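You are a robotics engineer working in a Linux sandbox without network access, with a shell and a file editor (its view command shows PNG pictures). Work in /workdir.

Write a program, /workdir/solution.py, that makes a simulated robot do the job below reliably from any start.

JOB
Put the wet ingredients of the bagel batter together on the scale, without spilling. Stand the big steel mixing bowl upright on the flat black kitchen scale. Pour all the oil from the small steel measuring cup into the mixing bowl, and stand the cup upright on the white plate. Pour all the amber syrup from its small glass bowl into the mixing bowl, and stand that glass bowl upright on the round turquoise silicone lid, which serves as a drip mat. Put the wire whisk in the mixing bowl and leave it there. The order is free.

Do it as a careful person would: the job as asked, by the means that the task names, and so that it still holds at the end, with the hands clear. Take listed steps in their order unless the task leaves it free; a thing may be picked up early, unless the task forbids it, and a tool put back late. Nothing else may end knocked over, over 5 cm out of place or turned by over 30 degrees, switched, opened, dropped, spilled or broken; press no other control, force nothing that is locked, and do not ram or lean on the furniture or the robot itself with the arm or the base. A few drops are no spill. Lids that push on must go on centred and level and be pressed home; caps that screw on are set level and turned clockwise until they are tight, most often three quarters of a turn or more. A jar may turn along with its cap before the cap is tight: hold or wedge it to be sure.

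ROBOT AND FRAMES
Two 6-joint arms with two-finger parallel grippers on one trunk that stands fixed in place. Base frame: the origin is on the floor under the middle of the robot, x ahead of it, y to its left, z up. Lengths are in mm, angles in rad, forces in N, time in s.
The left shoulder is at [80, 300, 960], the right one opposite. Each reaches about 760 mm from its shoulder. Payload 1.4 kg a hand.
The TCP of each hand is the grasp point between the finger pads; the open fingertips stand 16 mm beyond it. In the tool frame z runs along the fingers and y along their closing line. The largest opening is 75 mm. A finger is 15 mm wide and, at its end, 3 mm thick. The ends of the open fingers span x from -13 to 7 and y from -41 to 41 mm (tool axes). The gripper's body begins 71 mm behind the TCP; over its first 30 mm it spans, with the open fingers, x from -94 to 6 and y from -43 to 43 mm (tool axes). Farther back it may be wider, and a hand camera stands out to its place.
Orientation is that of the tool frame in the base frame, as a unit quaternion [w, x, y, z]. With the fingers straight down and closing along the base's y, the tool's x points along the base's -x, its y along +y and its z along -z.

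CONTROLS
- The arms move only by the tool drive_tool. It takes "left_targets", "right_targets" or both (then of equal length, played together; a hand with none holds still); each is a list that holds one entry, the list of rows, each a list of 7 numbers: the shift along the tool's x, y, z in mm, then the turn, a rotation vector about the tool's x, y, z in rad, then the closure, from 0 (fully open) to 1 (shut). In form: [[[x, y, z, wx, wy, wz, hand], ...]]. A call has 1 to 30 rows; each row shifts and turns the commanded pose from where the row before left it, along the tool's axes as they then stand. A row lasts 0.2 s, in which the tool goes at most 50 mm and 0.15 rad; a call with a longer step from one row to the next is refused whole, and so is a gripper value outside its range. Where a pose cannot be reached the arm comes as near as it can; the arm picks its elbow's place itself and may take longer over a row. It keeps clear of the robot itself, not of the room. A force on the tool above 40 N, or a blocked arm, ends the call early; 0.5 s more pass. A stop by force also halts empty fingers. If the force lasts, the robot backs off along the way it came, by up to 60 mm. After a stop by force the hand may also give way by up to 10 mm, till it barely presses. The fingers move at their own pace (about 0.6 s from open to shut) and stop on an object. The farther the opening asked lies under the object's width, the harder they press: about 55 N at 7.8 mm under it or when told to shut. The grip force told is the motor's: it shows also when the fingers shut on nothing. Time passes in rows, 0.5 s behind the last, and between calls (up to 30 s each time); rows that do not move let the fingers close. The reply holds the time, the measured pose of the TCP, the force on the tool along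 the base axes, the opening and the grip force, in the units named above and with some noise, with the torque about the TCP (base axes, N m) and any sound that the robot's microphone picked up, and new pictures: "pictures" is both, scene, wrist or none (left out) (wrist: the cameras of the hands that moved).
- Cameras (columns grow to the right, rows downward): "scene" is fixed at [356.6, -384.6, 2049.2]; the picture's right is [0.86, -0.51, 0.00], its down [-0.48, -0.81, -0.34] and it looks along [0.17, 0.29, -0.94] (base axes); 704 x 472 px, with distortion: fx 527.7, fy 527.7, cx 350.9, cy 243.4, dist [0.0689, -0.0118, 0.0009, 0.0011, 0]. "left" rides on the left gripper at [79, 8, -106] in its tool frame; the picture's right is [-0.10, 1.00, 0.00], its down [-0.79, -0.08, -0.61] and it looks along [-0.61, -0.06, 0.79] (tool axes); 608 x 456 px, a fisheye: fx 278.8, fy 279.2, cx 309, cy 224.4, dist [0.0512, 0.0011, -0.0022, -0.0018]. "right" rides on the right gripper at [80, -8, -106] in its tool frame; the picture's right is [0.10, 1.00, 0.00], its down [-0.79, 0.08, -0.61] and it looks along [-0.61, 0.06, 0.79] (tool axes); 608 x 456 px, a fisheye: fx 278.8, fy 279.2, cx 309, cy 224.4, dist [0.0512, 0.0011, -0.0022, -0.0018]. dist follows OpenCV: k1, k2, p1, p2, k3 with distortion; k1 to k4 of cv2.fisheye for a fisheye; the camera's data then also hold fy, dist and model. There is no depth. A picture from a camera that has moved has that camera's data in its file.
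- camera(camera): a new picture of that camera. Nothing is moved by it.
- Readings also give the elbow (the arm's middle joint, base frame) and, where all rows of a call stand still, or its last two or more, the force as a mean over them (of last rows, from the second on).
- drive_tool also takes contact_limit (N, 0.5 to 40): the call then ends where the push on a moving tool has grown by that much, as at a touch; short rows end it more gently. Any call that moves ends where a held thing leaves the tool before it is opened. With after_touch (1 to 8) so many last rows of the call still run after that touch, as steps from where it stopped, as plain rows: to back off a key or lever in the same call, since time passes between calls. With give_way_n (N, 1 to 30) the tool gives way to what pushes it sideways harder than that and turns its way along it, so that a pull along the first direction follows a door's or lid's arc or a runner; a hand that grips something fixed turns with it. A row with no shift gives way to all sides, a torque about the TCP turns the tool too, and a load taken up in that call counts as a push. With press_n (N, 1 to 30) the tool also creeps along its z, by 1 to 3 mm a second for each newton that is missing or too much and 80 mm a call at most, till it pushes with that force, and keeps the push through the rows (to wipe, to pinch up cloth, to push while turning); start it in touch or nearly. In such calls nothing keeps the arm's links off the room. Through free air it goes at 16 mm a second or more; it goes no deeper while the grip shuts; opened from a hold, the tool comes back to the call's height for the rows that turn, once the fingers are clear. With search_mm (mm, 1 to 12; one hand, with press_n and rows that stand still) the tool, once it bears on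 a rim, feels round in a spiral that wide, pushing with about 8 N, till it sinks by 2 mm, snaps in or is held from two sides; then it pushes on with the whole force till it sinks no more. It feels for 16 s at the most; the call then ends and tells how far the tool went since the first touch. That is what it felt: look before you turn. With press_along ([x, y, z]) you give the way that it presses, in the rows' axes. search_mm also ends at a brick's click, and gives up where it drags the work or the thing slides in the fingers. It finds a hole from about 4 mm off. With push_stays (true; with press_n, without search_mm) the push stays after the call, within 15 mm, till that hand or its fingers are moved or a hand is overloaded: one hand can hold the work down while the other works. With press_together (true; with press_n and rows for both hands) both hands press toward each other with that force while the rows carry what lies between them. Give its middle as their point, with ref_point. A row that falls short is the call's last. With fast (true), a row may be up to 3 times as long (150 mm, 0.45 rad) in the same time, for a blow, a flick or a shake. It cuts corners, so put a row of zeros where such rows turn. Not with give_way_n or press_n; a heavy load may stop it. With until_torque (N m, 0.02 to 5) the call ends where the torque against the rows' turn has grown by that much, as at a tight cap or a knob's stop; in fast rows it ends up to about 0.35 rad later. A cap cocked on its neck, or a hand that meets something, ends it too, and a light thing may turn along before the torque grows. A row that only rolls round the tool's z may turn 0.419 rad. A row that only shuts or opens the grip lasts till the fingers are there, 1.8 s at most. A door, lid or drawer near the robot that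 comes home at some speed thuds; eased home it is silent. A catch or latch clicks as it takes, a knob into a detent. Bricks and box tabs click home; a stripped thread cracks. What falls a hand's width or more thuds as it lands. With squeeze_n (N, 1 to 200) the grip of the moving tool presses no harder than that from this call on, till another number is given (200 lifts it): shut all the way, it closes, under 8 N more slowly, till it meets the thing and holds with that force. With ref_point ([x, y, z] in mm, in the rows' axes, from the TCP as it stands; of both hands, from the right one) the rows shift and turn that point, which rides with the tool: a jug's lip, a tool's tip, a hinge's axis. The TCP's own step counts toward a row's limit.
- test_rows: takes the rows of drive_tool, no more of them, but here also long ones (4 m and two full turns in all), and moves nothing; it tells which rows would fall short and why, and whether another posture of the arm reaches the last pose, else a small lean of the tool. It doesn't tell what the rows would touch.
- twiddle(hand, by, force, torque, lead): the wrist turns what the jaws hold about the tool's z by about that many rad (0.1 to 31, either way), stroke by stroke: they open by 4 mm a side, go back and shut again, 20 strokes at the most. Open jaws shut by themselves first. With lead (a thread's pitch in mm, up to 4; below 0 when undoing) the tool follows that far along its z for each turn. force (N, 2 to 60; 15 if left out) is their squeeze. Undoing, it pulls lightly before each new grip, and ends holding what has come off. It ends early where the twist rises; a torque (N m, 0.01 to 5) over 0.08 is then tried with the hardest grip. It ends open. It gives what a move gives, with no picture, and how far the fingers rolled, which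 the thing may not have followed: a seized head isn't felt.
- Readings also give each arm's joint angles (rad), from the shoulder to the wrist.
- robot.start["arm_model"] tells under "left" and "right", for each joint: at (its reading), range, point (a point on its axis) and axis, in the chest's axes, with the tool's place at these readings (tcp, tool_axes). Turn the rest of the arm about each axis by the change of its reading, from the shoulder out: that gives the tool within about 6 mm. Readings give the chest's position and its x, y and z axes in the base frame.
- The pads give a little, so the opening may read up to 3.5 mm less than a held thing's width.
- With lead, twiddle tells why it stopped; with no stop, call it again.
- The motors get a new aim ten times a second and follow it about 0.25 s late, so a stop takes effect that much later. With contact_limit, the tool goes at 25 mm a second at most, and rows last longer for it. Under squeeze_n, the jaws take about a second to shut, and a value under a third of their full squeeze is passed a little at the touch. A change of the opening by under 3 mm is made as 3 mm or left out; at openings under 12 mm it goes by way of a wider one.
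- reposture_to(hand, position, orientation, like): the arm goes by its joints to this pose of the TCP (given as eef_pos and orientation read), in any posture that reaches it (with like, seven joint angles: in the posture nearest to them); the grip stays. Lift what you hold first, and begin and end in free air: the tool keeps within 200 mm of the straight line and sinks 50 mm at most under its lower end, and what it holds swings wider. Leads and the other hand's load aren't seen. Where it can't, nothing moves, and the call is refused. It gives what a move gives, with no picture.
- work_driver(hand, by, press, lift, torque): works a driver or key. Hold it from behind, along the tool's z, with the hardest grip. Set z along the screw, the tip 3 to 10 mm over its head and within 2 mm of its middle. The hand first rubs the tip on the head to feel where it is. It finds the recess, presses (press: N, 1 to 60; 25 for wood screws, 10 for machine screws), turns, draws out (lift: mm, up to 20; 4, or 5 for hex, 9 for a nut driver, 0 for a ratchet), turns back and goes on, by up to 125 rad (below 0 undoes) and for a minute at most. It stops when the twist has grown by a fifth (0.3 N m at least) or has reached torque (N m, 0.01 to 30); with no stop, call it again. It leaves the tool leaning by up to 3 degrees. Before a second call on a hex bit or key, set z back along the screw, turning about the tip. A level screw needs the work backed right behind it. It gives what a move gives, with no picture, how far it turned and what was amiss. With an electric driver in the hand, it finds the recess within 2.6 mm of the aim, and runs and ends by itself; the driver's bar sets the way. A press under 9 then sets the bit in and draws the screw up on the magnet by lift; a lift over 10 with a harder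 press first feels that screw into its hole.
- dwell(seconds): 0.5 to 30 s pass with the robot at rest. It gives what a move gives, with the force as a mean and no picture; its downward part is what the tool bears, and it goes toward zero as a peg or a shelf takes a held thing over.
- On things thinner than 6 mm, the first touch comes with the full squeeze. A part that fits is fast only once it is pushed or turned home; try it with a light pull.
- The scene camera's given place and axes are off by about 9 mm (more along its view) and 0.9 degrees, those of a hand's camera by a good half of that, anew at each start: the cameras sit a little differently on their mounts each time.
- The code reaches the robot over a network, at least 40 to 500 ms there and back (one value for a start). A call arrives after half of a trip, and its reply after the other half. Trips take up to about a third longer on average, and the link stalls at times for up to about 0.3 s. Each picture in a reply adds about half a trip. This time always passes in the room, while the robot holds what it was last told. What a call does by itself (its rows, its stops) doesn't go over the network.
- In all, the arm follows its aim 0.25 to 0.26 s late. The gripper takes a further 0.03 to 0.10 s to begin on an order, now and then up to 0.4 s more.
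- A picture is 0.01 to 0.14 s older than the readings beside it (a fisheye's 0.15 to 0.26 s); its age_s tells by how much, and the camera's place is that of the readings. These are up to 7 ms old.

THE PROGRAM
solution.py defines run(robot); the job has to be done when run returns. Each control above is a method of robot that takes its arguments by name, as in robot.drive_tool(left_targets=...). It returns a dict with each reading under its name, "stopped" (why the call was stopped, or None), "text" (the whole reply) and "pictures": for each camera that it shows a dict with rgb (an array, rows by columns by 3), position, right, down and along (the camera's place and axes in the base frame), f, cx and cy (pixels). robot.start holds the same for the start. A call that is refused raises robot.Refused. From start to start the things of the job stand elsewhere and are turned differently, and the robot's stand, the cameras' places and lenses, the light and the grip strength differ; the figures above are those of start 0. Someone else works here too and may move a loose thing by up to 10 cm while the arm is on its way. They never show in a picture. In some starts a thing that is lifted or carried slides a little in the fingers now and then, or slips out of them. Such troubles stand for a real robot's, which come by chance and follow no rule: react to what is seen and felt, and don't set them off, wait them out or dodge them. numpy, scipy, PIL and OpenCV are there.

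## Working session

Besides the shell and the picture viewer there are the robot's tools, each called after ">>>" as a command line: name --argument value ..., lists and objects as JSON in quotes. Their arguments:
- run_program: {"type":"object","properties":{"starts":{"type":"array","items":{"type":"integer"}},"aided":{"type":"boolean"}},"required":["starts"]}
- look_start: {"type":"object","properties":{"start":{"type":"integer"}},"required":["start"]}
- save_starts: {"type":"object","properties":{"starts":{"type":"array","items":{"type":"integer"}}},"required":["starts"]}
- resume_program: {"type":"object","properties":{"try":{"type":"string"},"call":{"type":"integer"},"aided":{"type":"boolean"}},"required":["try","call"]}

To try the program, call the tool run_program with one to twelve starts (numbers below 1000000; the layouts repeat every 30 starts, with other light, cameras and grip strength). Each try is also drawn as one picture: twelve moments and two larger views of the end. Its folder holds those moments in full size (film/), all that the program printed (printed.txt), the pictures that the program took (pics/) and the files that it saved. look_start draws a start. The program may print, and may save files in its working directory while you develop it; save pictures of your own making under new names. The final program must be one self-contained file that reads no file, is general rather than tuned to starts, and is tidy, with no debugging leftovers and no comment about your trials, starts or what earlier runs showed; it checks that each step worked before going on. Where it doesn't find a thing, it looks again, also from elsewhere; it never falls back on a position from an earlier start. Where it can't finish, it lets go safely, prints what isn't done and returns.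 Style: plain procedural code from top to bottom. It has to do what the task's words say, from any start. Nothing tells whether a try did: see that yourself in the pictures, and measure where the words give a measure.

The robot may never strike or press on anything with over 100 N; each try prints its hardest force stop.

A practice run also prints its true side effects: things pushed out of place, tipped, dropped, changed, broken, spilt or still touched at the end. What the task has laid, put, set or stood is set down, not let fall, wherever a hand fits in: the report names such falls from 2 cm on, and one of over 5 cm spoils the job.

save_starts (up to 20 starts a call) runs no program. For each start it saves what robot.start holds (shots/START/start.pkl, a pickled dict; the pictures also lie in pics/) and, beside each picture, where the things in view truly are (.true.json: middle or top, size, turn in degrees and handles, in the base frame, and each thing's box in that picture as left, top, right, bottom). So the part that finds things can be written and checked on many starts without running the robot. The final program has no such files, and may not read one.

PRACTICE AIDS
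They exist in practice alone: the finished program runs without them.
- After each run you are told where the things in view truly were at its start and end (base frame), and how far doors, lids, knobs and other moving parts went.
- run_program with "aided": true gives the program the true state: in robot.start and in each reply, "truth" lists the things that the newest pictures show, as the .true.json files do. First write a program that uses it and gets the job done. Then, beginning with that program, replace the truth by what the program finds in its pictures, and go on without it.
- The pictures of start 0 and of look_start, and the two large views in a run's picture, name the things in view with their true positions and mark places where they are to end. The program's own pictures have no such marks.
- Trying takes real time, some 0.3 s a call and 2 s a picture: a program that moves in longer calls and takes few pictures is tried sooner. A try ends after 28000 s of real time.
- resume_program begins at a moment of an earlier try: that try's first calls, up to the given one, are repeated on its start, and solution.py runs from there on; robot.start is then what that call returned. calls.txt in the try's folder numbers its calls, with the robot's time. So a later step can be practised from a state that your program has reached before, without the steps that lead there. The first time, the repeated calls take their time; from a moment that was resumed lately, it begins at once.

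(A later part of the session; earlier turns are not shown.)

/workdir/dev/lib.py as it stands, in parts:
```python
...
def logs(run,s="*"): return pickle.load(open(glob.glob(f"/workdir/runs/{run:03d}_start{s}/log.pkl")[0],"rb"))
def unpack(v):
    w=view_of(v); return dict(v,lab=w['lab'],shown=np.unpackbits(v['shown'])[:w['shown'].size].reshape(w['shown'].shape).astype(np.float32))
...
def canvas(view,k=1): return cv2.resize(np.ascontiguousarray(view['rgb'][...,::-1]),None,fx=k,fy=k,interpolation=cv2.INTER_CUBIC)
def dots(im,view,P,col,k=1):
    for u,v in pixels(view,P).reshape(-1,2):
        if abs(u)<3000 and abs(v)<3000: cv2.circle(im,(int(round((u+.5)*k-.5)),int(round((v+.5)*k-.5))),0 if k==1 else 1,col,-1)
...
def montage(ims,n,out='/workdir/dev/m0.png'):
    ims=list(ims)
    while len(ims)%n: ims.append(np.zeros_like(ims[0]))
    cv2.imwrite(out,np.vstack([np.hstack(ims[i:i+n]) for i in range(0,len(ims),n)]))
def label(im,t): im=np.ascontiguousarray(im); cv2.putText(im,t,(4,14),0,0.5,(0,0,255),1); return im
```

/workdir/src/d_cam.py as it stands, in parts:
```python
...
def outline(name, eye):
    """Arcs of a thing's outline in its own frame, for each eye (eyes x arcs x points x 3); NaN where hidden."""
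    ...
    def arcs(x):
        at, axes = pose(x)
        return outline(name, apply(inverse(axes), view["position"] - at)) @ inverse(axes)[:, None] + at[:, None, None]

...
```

```bash
cd /workdir; cat src/g_job.py
```

```text
# ---------------------------------------------------------------- keeping track of the things

FAR_OUTLINE = {"bowl": 0.36, "cup": 0.37, "glass": 0.42, "lid": 0.46, "plate": 0.46}
NEAR_OUTLINE = {"cup": 0.33, "glass": 0.3, "lid": 0.42, "plate": 0.38}
FAINT_OUTLINE = 0.3  # enough for a vessel that the scene camera shows in the same place
LEAST_WIDTH = 1.5
GRIP_WIDTHS = {"bowl": (LEAST_WIDTH, 24), "cup": (LEAST_WIDTH, 15), "glass": (LEAST_WIDTH, 15), "whisk": (16, 26)}


def look(bot, view, *names):
    """Renew the places of those things that show in a view; returns the names of those that do not."""
    cues, hidden = cues_of(view), []
    for name in names:
        pose = find(bot, view, cues, name)
        if pose is None:
            hidden.append(name)
        else:
            bot["things"][name] = pose
    return hidden


def look_from_hands(bot, name):
    """Look for a thing from above with the hands' cameras, first where it was seen last."""
    things = bot["things"]
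    last = [things[name][0]] if name in things else []
    for spot in last + list(grid([470, 700], [-360, -120, 120, 360], [COUNTER]).T):
        arm = min(bot["arms"], key=lambda arm: norm(spot - arm["base"]))
        near = np.r_[arm["side"] * heading_of(spot - arm["base"]), 0.4, 1.5, 1.1, PARKED[4:]]
        travel(bot, arm, plan_look(things, arm, name, spot, 400, 58, near))
        hidden = look(bot, hand_view(bot, arm), name)
        park(bot, arm)
        if not hidden:
            return True
    return False


def survey(bot):
    """With both arms parked, find all things anew, but for a target that is covered by what stands on it."""
    covered = [TARGET[name] for name in PROFILE if in_place(bot["things"], name)]
    for name in look(bot, scene_view(bot), *without(LEAST_MATCH, *covered)):
        if name not in bot["lost"] and not look_from_hands(bot, name):
            bot["lost"].add(name)
        if name in bot["lost"]:
            bot["things"].pop(name, None)


def check_place(bot, name):
    """Make sure from above that a thing has not been moved; tells whether it shows at all."""
    before = bot["things"][name]
    hidden = look(bot, scene_view(bot), name)
    if norm((bot["things"][name][0] - before[0]) * FLAT) > 20:
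        raise Setback(f"the {name} has been moved")
    bot["things"][name] = before
    return not hidden


def sight(bot, arm, name, spread, least):
    """Fit a standing thing's outline in the hand's picture, after a check from above.

    Its height and uprightness are known, so they tell how the hand truly lies. What is left over
    corrects the thing's place, and with it all that the scene camera has given.
    """
    seen = check_place(bot, name)
    view, (position, tool), guess = hand_view(bot, arm), hand_pose(bot, arm), bot["things"][name]
    (at, axes), clarity = fit_pose(view, name, guess, spread, position)
    if clarity > (FAINT_OUTLINE if seen and name in PROFILE else least):
        righting = turn(np.cross(axes[:, 2], UP))
        shift = position + righting @ (at - position) - guess[0]
        arm["skew"], arm["sag"] = arm["skew"] @ tool.T @ righting @ tool, arm["sag"] + shift[2]
        bot["scene shift"] = bot["scene shift"] + shift * FLAT
        bot["things"].update({other: (pose[0] + shift * FLAT, pose[1]) for other, pose in bot["things"].items()})
    elif not seen:
        raise Setback(f"the {name} does not show where it was")


def sight_whisk(bot, arm, least, leeway):
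    """Correct the whisk's place from the hand's picture."""
    before = bot["things"]["whisk"]
    pose, match = fit_handle(hand_view(bot, arm), before)
    if match < least:
        raise Setback("the whisk does not show where it was")
    bot["things"]["whisk"] = pose
    if norm(pose[0] - before[0] + (pose[1] - before[1]) @ WHISK_GRIP) > leeway:
        raise Setback("the whisk has been moved")


def sight_from_afar(bot, arm, name, q):
    """On the way to these joint angles, stop where the hand's camera shows a thing well, and sight it."""
    things = bot["things"]
    if name == "whisk":
        travel(bot, arm, raised(arm, q, 110))
        sight_whisk(bot, arm, 0.48, np.inf)
    else:
        top, steepness = things[name][0] + HEIGHT[name] * UP, 54 if name == "bowl" else 33
        travel(bot, arm, plan_look(things, arm, name, top, 150 + 1.3 * RADIUS[name], steepness, raised(arm, q, 90)))
        sight(bot, arm, name, (16, 16, 6, 3, 3, 0), FAR_OUTLINE[name])


def sight_from_near(bot, arm, name):
    """Sight a thing once more from just above it. The mixing bowl is too big for that, and it hides the scale."""
    if name == "whisk":
        sight_whisk(bot, arm, 0.45, 30)
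    elif name == "bowl":
        check_place(bot, name)
    elif name != "scale":
        sight(bot, arm, name, (6, 6, 4, 1.5, 1.5, 0), NEAR_OUTLINE[name])


def in_hand(bot, arm):
    return arm["holds"] is not None and grip_width(bot, arm) > LEAST_WIDTH


def check_hold(bot, arm):
    if not in_hand(bot, arm):
        raise Setback(f"the {arm['holds']} has slipped out of the hand")


def measure_hold(bot, arm):
    """Correct a vessel's hold from a picture, since it may turn or slide between the fingers."""
    name = arm["holds"]
    check_hold(bot, arm)
    if name == "whisk":
        return
    view, spread = (scene_view(bot), (12, 12, 0, 0, 0, 0)) if name == "bowl" else (hand_view(bot, arm), (3, 3, 3, 4, 4, 0))
    tool = hand_pose(bot, arm)
    pose, clarity = fit_pose(view, name, thing_pose(arm["hold"], tool), spread, tool[0])
    if clarity > CLEAR_OUTLINE:
        arm["hold"] = hold_of(tool, pose)


# ---------------------------------------------------------------- taking, pouring and putting


def hover(bot, arm, q, height):
    travel(bot, arm, raised(arm, q, height + 5))
    settle(bot, arm, raised(arm, q, height), 4)


def let_go(bot, arm):
    """Open the fingers, and note where the thing is left."""
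    name, pose = arm["holds"], thing_pose(arm["hold"], hand_pose(bot, arm))
    arm["holds"], bot["things"][name] = None, pose if name == "whisk" else standing(bot["things"], name, pose)
    set_opening(bot, arm, OPENING[name], 5)


def set_down(bot, arm, q):
    """From just above these joint angles, lower the held thing until it bears, and let go."""
    settle(bot, arm, raised(arm, q, 25), 3)
    check_hold(bot, arm)
    lower(bot, arm, tool_pose(arm, q)[0][2] - 10, 6)
    let_go(bot, arm)


def take(bot, name):
    """Grip a thing and lift it; returns the arm that holds it."""
    things = bot["things"]
    arm, side, x = choose_grip(bot["arms"], things, name)[1:]
    if arm is None:
        raise Setback(f"the {name} is out of reach")

    def grip(guess=None):
        x[:] = plan_grip(things, name, arm, side, guess)[0]
        return solve_arm(arm, *grip_of(name, things[name], side, x)[0])[0]

    set_opening(bot, arm, OPENING[name], 1)
    sight_from_afar(bot, arm, name, grip(x.copy()))
    hover(bot, arm, grip(), 50)
    sight_from_near(bot, arm, name)
    settle(bot, arm, raised(arm, grip(x.copy()), 35))
    lower(bot, arm, grip_of(name, things[name], side, x)[0][0][2] - 25 * (name == "whisk"))
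    if name == "whisk":
        sight_whisk(bot, arm, 0.33, 20)
    pose, hold, _ = grip_of(name, things[name], side, x)
    missed = hand_pose(bot, arm)[0] - pose[0]
    if missed[2] > (25 if name == "whisk" else 9):
        raise Setback(f"the fingers did not get down around the {name}")
    arm["holds"], arm["hold"] = name, (hold[0] - pose[1].T @ missed * [1, 0, name != "whisk"], hold[1])
    arm["taken from"] = things.pop(name)
    set_opening(bot, arm, 0, 5)
    if not GRIP_WIDTHS[name][0] < grip_width(bot, arm) < GRIP_WIDTHS[name][1]:
        let_go(bot, arm)
        raise Setback(f"the fingers missed the {name}")
    lift = np.array([raised(arm, arm["aim"], 25), plan_aloft(things, arm, arm["taken from"], 65)])
    follow(bot, arm, raised(arm, lift, LOAD_SAG[name]), 0.35)
    return arm


def pour(bot, arm):
    """Tip the held vessel over the mixing bowl, let it drain and right it again."""
    name = arm["holds"]
    measure_hold(bot, arm)
    look(bot, scene_view(bot), "bowl")
    stops = plan_pour(bot["things"], arm)
    if stops is None:
        raise Setback(f"there is no safe way to pour from the {name}")
    travel(bot, arm, stops[0])
    settle(bot, arm, stops[0], 6)
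    check_place(bot, "bowl")
    check_hold(bot, arm)
    stops += arm["aim"] - stops[0]
    try:
        follow(bot, arm, stops[1:], 0.25)
        bot["readings"] = bot["robot"].dwell(seconds=DRAIN_TIME[name])
        bot["emptied"].add(name)
    finally:
        follow(bot, arm, stops[norm((stops - arm["aim"]) * LEVERS).argmin()::-1], 0.5)


def put(bot, arm):
    """Set the held thing down in its place."""
    things, name, target = bot["things"], arm["holds"], TARGET[arm["holds"]]
    check_hold(bot, arm)
    look(bot, scene_view(bot), target)
    if name in DRAIN_TIME:
        sight_from_afar(bot, arm, target, plan_rest(things, arm)[1])
    measure_hold(bot, arm)
    plan, rest = plan_rest(things, arm)
    hover(bot, arm, rest, 35)
    sight_from_near(bot, arm, target)
    measure_hold(bot, arm)
    set_down(bot, arm, plan_rest(things, arm, plan)[1])


def deliver(bot, arm):
    """Empty the held thing if it is to pour, and put it in its place; both are tried up to three times."""
    for _ in range(3):
        try:
            if arm["holds"] in DRAIN_TIME and arm["holds"] not in bot["emptied"]:
                pour(bot, arm)
            put(bot, arm)
        except Setback as trouble:
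            print("Setback:", trouble)
        if not in_hand(bot, arm):
            return


def clear_hands(bot):
    """Set back what could not be delivered, draw the fingers off and park the arms."""
    for arm in bot["arms"]:
        if in_hand(bot, arm):
            back = plan_aloft(bot["things"], arm, arm["taken from"], 0)
            hover(bot, arm, back, 35)
            set_down(bot, arm, back)
        if arm["holds"]:
            let_go(bot, arm)
        if norm(arm["aim"] - PARKED) > 0.01:
            follow(bot, arm, raised(arm, arm["aim"], 75), 0.4)
            park(bot, arm)


# ---------------------------------------------------------------- the job

STEPS = {"bowl": "stand the mixing bowl on the scale", "glass": "pour the syrup and stand its bowl on the lid",
         "cup": "pour the oil and stand its cup on the plate", "whisk": "put the whisk in the mixing bowl"}


def new_bot(robot):
    bot = {"robot": robot, "readings": robot.start, "arms": [], "things": {}, "scene shift": np.zeros(3),
           "emptied": set(), "lost": set()}
    for name, side in (("left", -1), ("right", 1)):
        arm = {"name": name, "side": side, "base": np.array([60.0, -300 * side, 960]), "skew": np.eye(3),
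               "sag": USUAL_SAG, "mount": np.zeros(3), "opening": FULL_OPENING, "holds": None}
        bot["arms"].append(dict(arm, aim=joints(bot, arm)))
    return bot


def get_ready(bot, arm):
    """Draw an arm back from the counter, then up and out of the scene camera's view."""
    follow(bot, arm, [arm["aim"] + [0, -0.25, 0.25, 0, 0, 0], np.r_[arm["aim"][0], PARKED[1:]], PARKED])
    calibrate_mount(bot, arm)
    anchor(bot, arm, PARKED)


def open_steps(bot):
    return [name for name in STEPS if not in_place(bot["things"], name) or name in DRAIN_TIME.keys() - bot["emptied"]]


def next_step(bot, names):
    """The first of the open steps, but the syrup goes before the mixing bowl where that would bar the way to it."""
    things = bot["things"]
    if names[:2] == ["bowl", "glass"]:
        later = choose_grip(bot["arms"], dict(things, bowl=rest_of("bowl", things, np.zeros(5))[0]), "glass")[0]
        if later > 30 and choose_grip(bot["arms"], things, "glass")[0] + 9 < later:
            return "glass"
    return names[0]


def run(robot):
    bot, tries = new_bot(robot), dict.fromkeys(STEPS, 0)
    for arm in bot["arms"]:
        try:
            get_ready(bot, arm)
        except (Setback, robot.Refused) as trouble:
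            print("Setback:", trouble)
    for _ in range(24):
        try:
            clear_hands(bot)
            survey(bot)
            names = [name for name in open_steps(bot) if tries[name] < 4 and {"bowl", name, TARGET[name]} <= set(bot["things"])]
            if not names:
                break
            name = next_step(bot, names)
            tries[name] += 1
            deliver(bot, take(bot, name))
        except (Setback, robot.Refused) as trouble:
            print("Setback:", trouble)
    for name in open_steps(bot):
        print("Not done:", STEPS[name])
    if not open_steps(bot):
        print("All four steps are done.")
```

```bash
cd /workdir; cat dev/mk.sh dev/show.sh dev/dbg.py dev/world.py dev/lib.py dev/ends.py; ls runs; ls runs/016* | head -30
```

```text
#!/bin/bash
# mk.sh final | mk.sh [extra files]
cd /workdir
if [ "$1" = final ]; then cat src/*.py > solution.py; else cat src/*.py dev/world.py dev/dbg.py "$@" > solution.py; fi
python3 -m py_compile solution.py && wc -l solution.py
#!/bin/bash
# show.sh RUN START [from] [to]
cut -c1-185 /workdir/runs/$(printf %03d $1)_start$2/dbg.txt | awk -v a=${3:-0} -v b=${4:-9999} '/^\[/{t=substr($0,2,index($0,"]")-2)+0} t>=a&&t<=b' | awk '/CHECK/{c=1;next} /find/{if(c||/NONE/)print; c=0; next} / rim /{next} {print}' | grep -v "PARK\|mount" | sed "s/'foot_top_z'//; s/err before/eb/"


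# ======== debug layer
np.set_printoptions(precision=1,suppress=True,linewidth=200)
LOG=[]; BOT=[None]; TRUTH={}
def _now(): return BOT[0]['readings']['time'] if BOT[0] else 0
_OUT=[None]
def _say(*a):
    if _OUT[0] is None: _OUT[0]=open('dbg.txt','w')
    print(f'[{_now():5.1f}]',*a,file=_OUT[0],flush=True)
def _moved(raw):
    held=[a['holds'] for a in BOT[0]['arms']] if BOT[0] else []
    for n,p in true_things(raw).items():
        o=TRUTH.get('T',{}).get(n)
        if o is not None and n not in held and norm(p[0]-o[0])>4: _say('  ** TRUE MOVE',n,(p[0]-o[0]).round(),'to',p[0].round(),_tiltof(raw,n))
def _tiltof(raw,name):
    for t in raw:
        if NAMES.get(t['name'])==name: return {k:v for k,v in t.items() if k not in('name','box','size','handles','centre','top')}
class _Robot:
    def __init__(s,r): s.r=r; s.start=r.start; s.Refused=r.Refused; s.n=0
    def __getattr__(s,n):
        def f(**k):
            o=getattr(s.r,n)(**k); s.n+=1
            if o.get('truth') and o.get('pictures'):
                _moved(o['truth']); TRUTH['raw']=o['truth']; TRUTH['T']=dict(TRUTH.get('T',{}),**true_things(o['truth']))
            if o.get('stopped'): _say('STOPPED',n,o['stopped'])
            return o
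        return f
def _wrap(name,before=None,after=None):
    f=globals()[name]
    def g(*a,**k):
        b=before(*a,**k) if before else None
        o=f(*a,**k)
        if after: after(o,b,*a,**k)
        return o
    globals()[name]=g
def _err(name,pose):
    T=TRUTH.get('T',{})
    return (pose[0]-T[name][0]).round() if name in T else ''
def _tilt(name):
    for t in TRUTH.get('raw',[]):
        if NAMES.get(t['name'])==name: return {k:v for k,v in t.items() if k not in('name','box','size','handles','centre','top')}
LAST={}
def _pack(v): return dict({k:x for k,x in v.items() if k!='lab'},shown=np.packbits(v['shown']>0))
def _fit(o,b,view,name,guess,spread,pivot=None):
    LAST['score']=o[1]
    if view['model']=='fisheye':
        LOG.append({'kind':'fit','t':_now(),'view':_pack(view),'name':name,'guess':guess,'spread':spread,'pivot':pivot,'pose':o[0],'score':o[1],'truth':TRUTH.get('T')})
_wrap('fit_pose',after=_fit)
def _sv(o,b,bot):
    LOG.append({'kind':'scene','t':_now(),'view':_pack(o),'things':dict(bot['things']),'arms':[dict(a) for a in bot['arms']],'readings':{k:v for k,v in bot['readings'].items() if k not in('pictures',)},'truth':TRUTH.get('T')})
_wrap('scene_view',after=_sv)
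_wrap('find_by_surface',after=lambda o,b,*a:LAST.update(match=o[1]))
_wrap('find_by_rim',after=lambda o,b,*a:_say('    rim',round(o[1],2)))
_wrap('find_whisk',after=lambda o,b,*a:LAST.update(match=o[1]))
def _find(o,b,bot,view,cues,name):
    old=bot['things'].get(name)
    _say('  find',view['model'][:4],name,f"match {LAST['match']:.2f}",'NONE' if o is None else f"edge {LAST.get('score',0):.2f} at {o[0].round()} err {_err(name,o)} moved {'' if old is None else (o[0]-old[0]).round()}")
_wrap('find',after=_find)
def _sight(o,b,bot,arm,name,*a):
    _say('  sight',name,f"{LAST['score']:.2f} shift",(bot['things'][name][0]-b).round(),'skew',turn_of(arm['skew'])/DEG,f"sag {arm['sag']:.1f}",'err',_err(name,bot['things'][name]))
_wrap('sight',before=lambda bot,arm,name,*a:bot['things'][name][0],after=_sight)
def _fh(o,b,view,guess):
    T=TRUTH.get('T',{}).get('whisk'); g=lambda p:p[0]+p[1]@WHISK_GRIP
    _say('  handle',f"{o[1]:.2f} shift",((g(o[0])-g(guess))@guess[1])[:2].round(),'err',((g(o[0])-g(T))@T[1])[:2].round() if T else '')
    LOG.append({'kind':'handle','t':_now(),'view':_pack(view),'name':'whisk','guess':guess,'pose':o[0],'score':o[1],'truth':TRUTH.get('T')})
_wrap('fit_handle',after=_fh)
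_wrap('find_bar',after=lambda o,b,v,hub,edge,sh:len(sh)>1 and _say('    leaning',round(o[1],2)))
def _mh(o,b,bot,arm):
    if arm['holds']=='whisk': return
    p=thing_pose(arm['hold'],hand_pose(bot,arm)); p0=thing_pose(b,hand_pose(bot,arm))
    _say('  hold',arm['holds'],f"{LAST['score']:.2f} width {grip_width(bot,arm)} change",(arm['hold'][0]-b[0]).round(),(turn_of(arm['hold'][1]@b[1].T)/DEG).round(),'err before',_err(arm['holds'],p0),'after',_err(arm['holds'],p),f"tilt {tilt_of(p0[1])/DEG:.0f}->{tilt_of(p[1])/DEG:.0f}",_tilt(arm['holds']))
_wrap('measure_hold',before=lambda bot,arm:arm['hold'],after=_mh)
_wrap('choose_grip',after=lambda o,b,arms,things,name:_say('GRIP',name,round(o[0],1),*([o[1]['name'],o[2],(o[3][:4]/DEG).round()] if o[1] else [])))
_wrap('new_bot',after=lambda o,b,r:BOT.__setitem__(0,o))
_wrap('calibrate_mount',after=lambda o,b,bot,arm:_say('mount',arm['name'],arm['mount']))
def _settle(o,b,bot,arm,goal,*a):
    p,w=hand_pose(bot,arm),tool_pose(arm,goal)
    _say('  settle',bot['robot'].n-b,'calls, off',(p[0]-w[0]),f"{norm(turn_of(p[1].T@w[1]))/DEG:.1f} deg")
_wrap('settle',before=lambda bot,*a:bot['robot'].n,after=_settle)
_wrap('lower',before=lambda bot,*a:bot['robot'].n,after=lambda o,b,bot,arm,h,*a:_say('  lower',bot['robot'].n-b,f"calls, left {hand_pose(bot,arm)[0][2]-h:.1f} lag {hand_pose(bot,arm)[0][2]-tool_pose(arm,arm['aim'])[0][2]:.1f}"))
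def _anchor(bot,arm,q):
    if q is not PARKED: _say('  ANCHOR aim',(arm['aim']/DEG).round(),'read',(q/DEG).round(),bot['readings']['text'][:900])
_wrap('anchor',before=_anchor)
_wrap('check_place',before=lambda bot,name:_say('  CHECK',name))
for _n in ('take','pour','put','let_go','park','look_from_hands'):
    _wrap(_n,before=(lambda n:lambda bot,*a:_say(n.upper(),*[x if isinstance(x,str) else x['name'] for x in a],'call',bot['robot'].n))(_n))
_print=print
def print(*a,**k):
    if not k: _say('PRINT',*a); _print(f'[{_now():.0f}]',*a)
    else: _print(*a,**k)
_run=run
def run(robot):
    try: _run(_Robot(robot))
    finally: pickle.dump(LOG,open('log.pkl','wb'))
import json,pickle
NAMES={'steel mixing bowl':'bowl','measuring cup':'cup','glass syrup bowl':'glass','silicone cup lid':'lid','side plate':'plate','kitchen scale pan':'scale','whisk':'whisk'}
def true_things(T):
    out={}
    for t in T:
        n=NAMES.get(t['name'])
        if not n: continue
        if n=='scale': out[n]=(np.array([t['top'][0]-18,t['top'][1],910.]),np.eye(3)); continue
        c=np.array(t['centre'],float); yaw=t['yaw']*DEG; A=about(2,yaw if n in('cup','whisk') else 0.)
        if n=='whisk': c[2]=929.3; A=A@about(1,-WHISK_SLOPE)
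        else: c[2]-=HEIGHT[n]/2
        if n=='cup': c-=43.5*level(yaw)
        out[n]=(c,A)
    return out
def start_things(s): return true_things(json.load(open(f'/workdir/shots/{s}/pics/000_scene.true.json'))['things'])
def mk_arm(name): 
    s=1 if name=='right' else -1
    return {'name':name,'side':s,'base':np.array([60,-300.*s,960]),'skew':np.eye(3),'sag':0.,'mount':np.zeros(3),'opening':75.,'holds':None}
import glob,sys,os,time
for f in sorted(glob.glob('/workdir/src/*.py')): exec(compile(open(f).read(),f,'exec'))
exec(open('/workdir/dev/world.py').read())
np.set_printoptions(precision=1,suppress=True,linewidth=170)
def logs(run,s="*"): return pickle.load(open(glob.glob(f"/workdir/runs/{run:03d}_start{s}/log.pkl")[0],"rb"))
def unpack(v):
    w=view_of(v); return dict(v,lab=w['lab'],shown=np.unpackbits(v['shown'])[:w['shown'].size].reshape(w['shown'].shape).astype(np.float32))
def start(s): return pickle.load(open(f'/workdir/shots/{s}/start.pkl','rb'))
def canvas(view,k=1): return cv2.resize(np.ascontiguousarray(view['rgb'][...,::-1]),None,fx=k,fy=k,interpolation=cv2.INTER_CUBIC)
def dots(im,view,P,col,k=1):
    for u,v in pixels(view,P).reshape(-1,2):
        if abs(u)<3000 and abs(v)<3000: cv2.circle(im,(int(round((u+.5)*k-.5)),int(round((v+.5)*k-.5))),0 if k==1 else 1,col,-1)
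def ring(at,r,z,n=90): return at+UP*z+r*level(np.linspace(0,2*np.pi,n,endpoint=False))
def montage(ims,n,out='/workdir/dev/m0.png'):
    ims=list(ims)
    while len(ims)%n: ims.append(np.zeros_like(ims[0]))
    cv2.imwrite(out,np.vstack([np.hstack(ims[i:i+n]) for i in range(0,len(ims),n)]))
def label(im,t): im=np.ascontiguousarray(im); cv2.putText(im,t,(4,14),0,0.5,(0,0,255),1); return im
exec(open('/workdir/dev/lib.py').read())
run=int(sys.argv[1])
for d in sorted(glob.glob(f'/workdir/runs/{run:03d}_start*'),key=lambda d:int(d.split('start')[1])):
    L=pickle.load(open(d+'/log.pkl','rb')); T=[e for e in L if e['kind']=='scene'][-1]['truth']
    if not T: continue
    print(d.split('start')[1],' '.join(f"{n} {(T[n][0]-T[TARGET[n]][0]-SEAT.get(TARGET[n],0)).round()}" for n in TARGET if n in T))
003_start2
004_start19
005_start19
006_start19
007_start19
008_start19
009_start19
010_start19
011_start19
012_start19
013_start19
013_start5
014_start0
014_start1
014_start10
014_start11
014_start12
014_start13
014_start4
014_start5
014_start6
014_start7
014_start8
014_start9
015_start1
015_start10
015_start4
015_start7
016_start1
016_start10
016_start11
016_start24
016_start26
016_start9
runs/016_start1:
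calls.txt
dbg.txt
film
film.png
log.pkl
pics
printed.txt
solution.py

runs/016_start10:
calls.txt
dbg.txt
film
film.png
log.pkl
pics
printed.txt
solution.py

runs/016_start11:
calls.txt
dbg.txt
film
film.png
log.pkl
pics
printed.txt
solution.py
```

```bash
cd /workdir; dev/show.sh 16 9; ls runs/016_start9/pics | head -60
```

```text
[ 20.6] GRIP glass 31.3 right 1 [70. 30. 33. 11.]
[ 20.6] GRIP glass 114.9 right 1 [33. 40. 46. -1.]
[ 20.6] TAKE bowl call 11
[ 20.6] GRIP bowl 0.0 right -1 [-84.  33.  -0.   0.]
[ 60.5]   find radi bowl match 0.78 edge 0.65 at [ 497. -203.  910.] err [-13.  17.   0.] moved [ 1. -1.  0.]
[ 62.5]   sight bowl 0.55 shift [ 16. -16.   0.] skew [ 0.1  2.4 -1.1] sag 1.0 err [1. 1. 0.]
[ 72.8]   settle 1 calls, off [ 0.3 -1.8  3. ] 0.7 deg
[ 72.8]   find radi bowl match 0.71 edge 0.66 at [ 513. -220.  910.] err [3. 0. 0.] moved [ 2. -1.  0.]
[ 78.7]   settle 3 calls, off [-0.4 -0.9 -1.5] 0.6 deg
[ 84.8]   lower 4 calls, left -0.4 lag 0.7
[ 90.2] PUT right call 27
[ 90.2]   hold bowl 0.54 width 12.8 change [ 16. -32.  -3.] [-0. -0. -0.] eb [ -1.  17. -26.] after [ -6. -18. -28.] tilt 3->3 {'yaw': -90.0, 'tilt': 10, : [968.0, 1
[ 99.8]   settle 1 calls, off [-1.3  0.9  0. ] 0.5 deg
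[ 99.8]   hold bowl 0.56 width 12.8 change [-8. 26. -6.] [-0.  0.  0.] eb [ 18. -13. -19.] after [ -7.   0. -20.] tilt 3->3 {'yaw': -40.0, 'tilt': 13, : [949.0, 1143
[103.2]   settle 1 calls, off [-1.8  1.7  0.4] 0.3 deg
[110.7]   lower 5 calls, left -1.5 lag -32.6
[110.7] LET_GO right call 38
[122.7]   ** TRUE MOVE bowl [ 37. -11. -56.] to [642.  50. 928.] {'yaw': -42.0, 'tilt': 0, : [928.0, 1053.0]}
[122.7] TAKE glass call 43
[122.7] GRIP glass 46.5 right 1 [62. 29. 38. 20.]
[145.4]   find radi glass match 0.94 edge 0.70 at [801. -89. 910.] err [ 2. -2.  0.] moved [0. 0. 0.]
[147.7]   sight glass 0.63 shift [-9.  4.  0.] skew [ 1.7 -1.  -0.4] sag 7.5 err [-7.  2.  0.]
[155.4]   settle 0 calls, off [-0.3 -3.  -2.2] 0.5 deg
[155.4]   find radi glass match 0.93 edge 0.72 at [792. -84. 910.] err [-7.  3.  0.] moved [0. 1. 0.]
[157.6]   sight glass 0.43 shift [ 7. -3.  0.] skew [ 2.2 -0.5 -0.3] sag 8.4 err [-0. -2.  0.]
[162.6]   settle 2 calls, off [-0.3  1.2  0. ] 0.3 deg
[166.5]   lower 2 calls, left 0.8 lag 9.7
[168.6] LET_GO right call 55
[170.9] PRINT Setback: the fingers missed the glass
[180.6]   ** TRUE MOVE glass [ -5. -15.   7.] to [ 794. -102.  917.] {'yaw': 77.0, 'tilt': 58, : [887.0, 997.0]}
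[180.6]   find radi glass match 0.45 NONE
[180.6] LOOK_FROM_HANDS glass call 60
[204.5] TAKE glass call 64
[204.5] GRIP glass 8.0 right 1 [66. 35. 18.  6.]
[223.3]   find radi glass match 0.41 NONE
[225.2] PRINT Setback: the glass does not show where it was
[234.9]   find radi glass match 0.43 NONE
[234.9] LOOK_FROM_HANDS glass call 72
[256.1] TAKE glass call 76
[256.1] GRIP glass 9.5 right 1 [63. 36. 20.  6.]
[274.6]   find radi glass match 0.41 NONE
[276.5] PRINT Setback: the glass does not show where it was
[286.5]   find radi glass match 0.43 NONE
[286.5] LOOK_FROM_HANDS glass call 84
[309.4] TAKE glass call 88
[309.4] GRIP glass 7.2 right 1 [63. 35. 16.  5.]
[324.6]   find radi glass match 0.42 NONE
[326.4] PRINT Setback: the glass does not show where it was
[336.0]   find radi glass match 0.43 NONE
[336.0] LOOK_FROM_HANDS glass call 96
[355.4] TAKE cup call 100
[355.4] GRIP cup 2.7 left -1 [-65.  36.   1.   3.]
[372.6]   find radi cup match 1.00 edge 0.46 at [694. 260. 910.] err [5. 0. 0.] moved [ 1. -3.  0.]
[375.0]   sight cup 0.44 shift [8. 0. 0.] skew [-2.9  1.5  2.5] sag 4.3 err [12.  4.  0.]
[381.9]   settle 1 calls, off [ 0.4 -0.6  0.8] 0.4 deg
[381.9]   find radi cup match 0.80 edge 0.46 at [701. 261. 910.] err [13.  1.  0.] moved [ 1. -2.  0.]
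[384.3]   sight cup 0.38 shift [0. 2. 0.] skew [-3.3  2.3  2.9] sag 8.7 err [12.  5.  0.]
[390.2]   settle 3 calls, off [-0.5  0.5 -0.4] 0.2 deg
[395.3]   lower 3 calls, left -0.4 lag 3.5
[400.6] POUR left call 116
[401.7]   hold cup 0.50 width 5.6 change [-4. -2.  3.] [ 2. -2. -2.] eb [7. 3. 4.] after [12.  4.  5.] tilt 2->2 {'yaw': 1.0, 'tilt': 2, : [955.0, 1014.0]}
[413.5]   settle 1 calls, off [ 1.  -1.4 -2.7] 0.3 deg
[413.5]   find radi bowl match 0.74 edge 0.66 at [652.  52. 928.] err [10.  2.  0.] moved [1. 0. 0.]
[448.6] PUT left call 127
[456.7]   find radi plate match 0.97 edge 0.74 at [505. 366. 910.] err [8. 5. 0.] moved [-0.  0.  0.]
[458.9]   sight plate 0.60 shift [-10.   5.   0.] skew [-0.9  1.9  0.9] sag 7.6 err [-2. 11.  0.]
[460.7]   hold cup 0.50 width 5.3 change [-1. -1. -1.] [-0. -1.  0.] eb [ 3. -1.  7.] after [ 3. -3.  8.] tilt 13->12 {'yaw': -56.0, 'tilt': 14, : [966.0, 1059.0]}
[467.6]   settle 1 calls, off [ 0.2 -0.3 -0.6] 0.3 deg
[467.6]   find radi plate match 0.67 edge 0.68 at [495. 371. 910.] err [-2. 10.  0.] moved [ 0. -1.  0.]
[469.9]   sight plate 0.48 shift [-0. -8.  0.] skew [-0.9  0.3  0.7] sag 2.7 err [-2.  3.  0.]
[471.7]   hold cup 0.54 width 5.3 change [ 4.  2. -1.] [-1.  1.  2.] eb [-0. -5.  3.] after [-0. -2.  1.] tilt 5->7 {'yaw': -89.0, 'tilt': 7, : [943.0, 1011.0]}
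[476.2]   settle 2 calls, off [ 0.4 -2.1 -0.4] 0.8 deg
[483.6]   lower 5 calls, left 4.9 lag 10.1
[483.6] LET_GO left call 144
[494.4]   ** TRUE MOVE cup [  3. -10. -35.] to [500. 366. 916.] {'yaw': -89.0, 'tilt': 0, : [916.0, 968.0]}
[494.4]   find radi glass match 0.44 NONE
[494.4] LOOK_FROM_HANDS glass call 149
[515.2] TAKE whisk call 153
[515.2] GRIP whisk 12.6 right -1 [ -7.   1. -60. -21.]
[530.2]   handle 0.65 shift [14. -1.] err [8. 3.]
[535.7]   settle 1 calls, off [-0.  -0.3 -2.8] 0.4 deg
[536.8]   handle 0.61 shift [-1. -1.] err [7. 2.]
[540.7]   settle 2 calls, off [ 1.2  0.5 -0.9] 0.2 deg
[546.9]   lower 3 calls, left 23.1 lag 30.7
[548.0]   handle 0.48 shift [ 1. -5.] err [ 8. -3.]
[554.3] PUT right call 167
[577.3]   settle 1 calls, off [ 0.4 -0.1 -3.2] 0.7 deg
[577.3]   find radi bowl match 0.82 edge 0.66 at [641.  49. 928.] err [-1. -1.  0.] moved [-0.  0.  0.]
[586.7]   settle 6 calls, off [-0.  -0.4 -0.5] 0.2 deg
[598.7]   lower 8 calls, left 0.4 lag 14.5
[598.7] LET_GO right call 187
[611.9]   ** TRUE MOVE whisk [16. 12.  0.] to [590.  66. 929.] {'yaw': -22.0, 'tilt': 60, : [906.0, 1142.0]}
[611.9]     leaning 0.59
[611.9] PRINT Not done: pour the syrup and stand its bowl on the lid
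000_left.json
000_left.png
000_right.json
000_right.png
000_scene.json
000_scene.png
004_left.json
004_left.png
011_right.json
011_right.png
014_scene.json
014_scene.png
019_scene.json
019_scene.png
020_right.json
020_right.png
024_scene.json
024_scene.png
037_scene.json
037_scene.png
038_scene.json
038_scene.png
042_scene.json
042_scene.png
056_scene.json
056_scene.png
060_scene.json
060_scene.png
061_right.json
061_right.png
064_scene.json
064_scene.png
065_right.json
065_right.png
077_scene.json
077_scene.png
080_right.json
080_right.png
087_scene.json
087_scene.png
088_right.json
088_right.png
092_scene.json
092_scene.png
094_right.json
094_right.png
101_scene.json
101_scene.png
102_right.json
102_right.png
106_scene.json
106_scene.png
108_right.json
108_right.png
115_scene.json
115_scene.png
116_right.json
116_right.png
120_scene.json
120_scene.png
```

View /workdir/runs/016_start9/film.png

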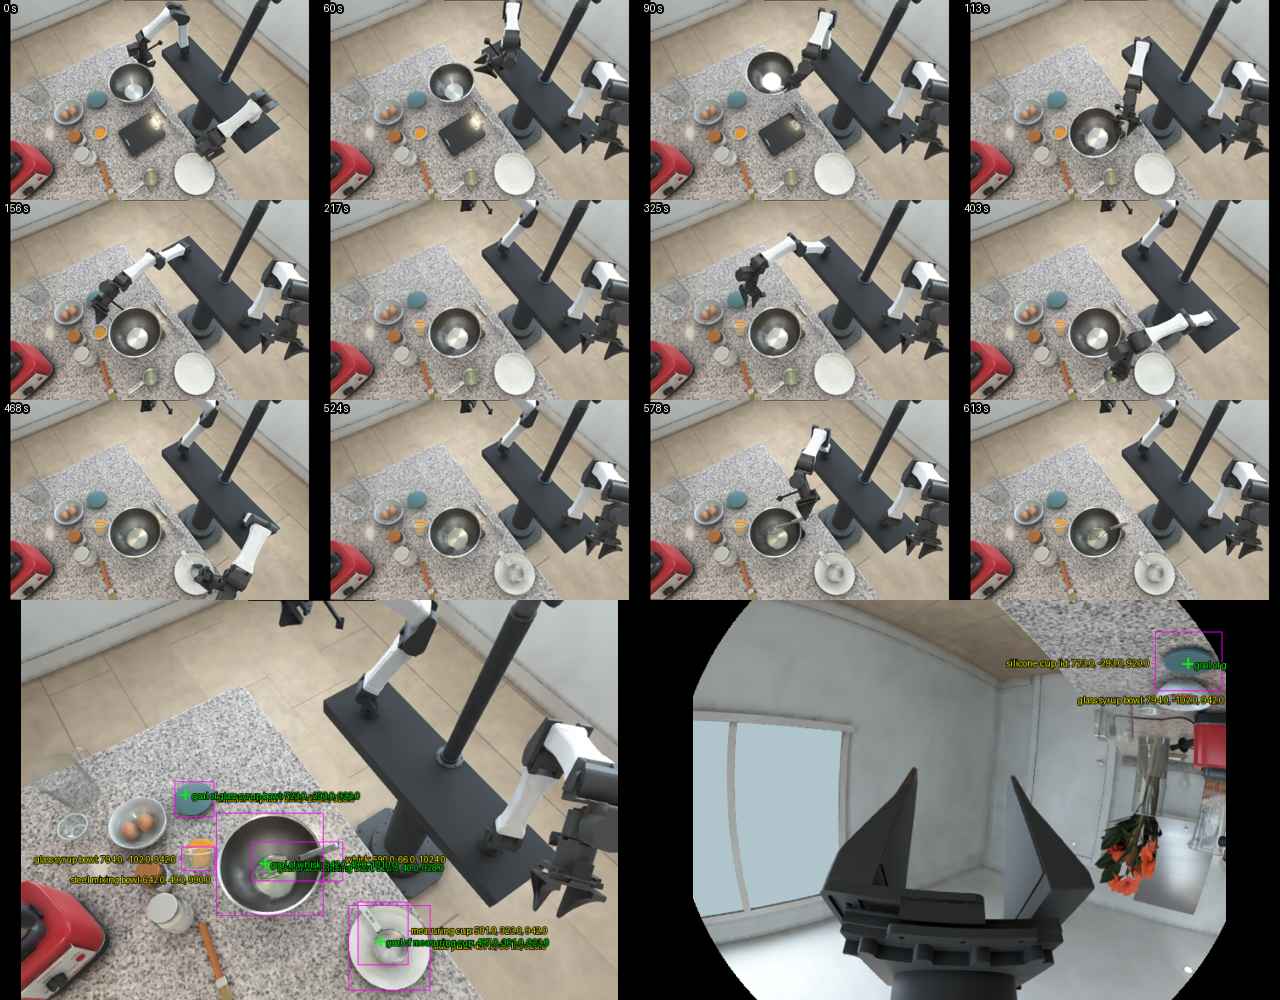

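```bash
cd /workdir; cat dev/t37.py; sed -n 55,72p runs/016_start9/calls.txt | cut -c1-250; python3 - <<'E'
exec(open('/workdir/dev/lib.py').read())
L=logs(16,9)
ims=[]
for e in L:
    if e['kind']=='fit' and e['name'] in('glass','bowl') and e['t']<170:
        v=unpack(e['view']); im=canvas(v)
        at,ax=e['pose']; arcs=outline(e['name'],((v['position']-at)@ax)[None])[0]@ax.T+at
        dots(im,v,arcs[~np.isnan(arcs).any(-1)],(0,255,0)); ims.append(label(im,f"{e['t']:.0f} {e['name']} {e['score']:.2f}"))
montage(ims,2)
E
```

```text
exec(open('/workdir/dev/lib.py').read())
# run name spread0 starts...
run,name,sp=int(sys.argv[1]),sys.argv[2],int(sys.argv[3]); ims=[]
for s in map(int,sys.argv[4:]):
    for e in logs(run,s):
        if e['kind']!='fit' or e['name']!=name or e['spread'][0]!=sp: continue
        v=unpack(e['view']); im=canvas(v); im[v['shown']==0]//=2
        for (at,A),c in ((e['guess'],(0,0,255)),(e['pose'],(0,255,0))):
            dots(im,v,at+outline(name,apply(inverse(A),v['position']-at)[None])[0]@A.T,c)
        ims.append(label(cv2.resize(im,None,fx=.8,fy=.8,interpolation=cv2.INTER_AREA),f"{s} t{e['t']:.0f} {e['score']:.2f}"))
montage(ims[:12],3)
55 168.6 s drive_tool
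56 170.9 s drive_tool
57 173.7 s drive_tool
58 179.5 s drive_tool
59 180.6 s reposture_to
60 181.0 s camera
61 194.0 s drive_tool
62 195.1 s drive_tool
63 203.4 s drive_tool
64 204.5 s reposture_to
65 217.3 s drive_tool
66 223.3 s drive_tool
67 223.7 s camera
68 225.2 s drive_tool
69 228.9 s drive_tool
70 233.8 s drive_tool
71 234.9 s reposture_to
72 235.5 s camera
```

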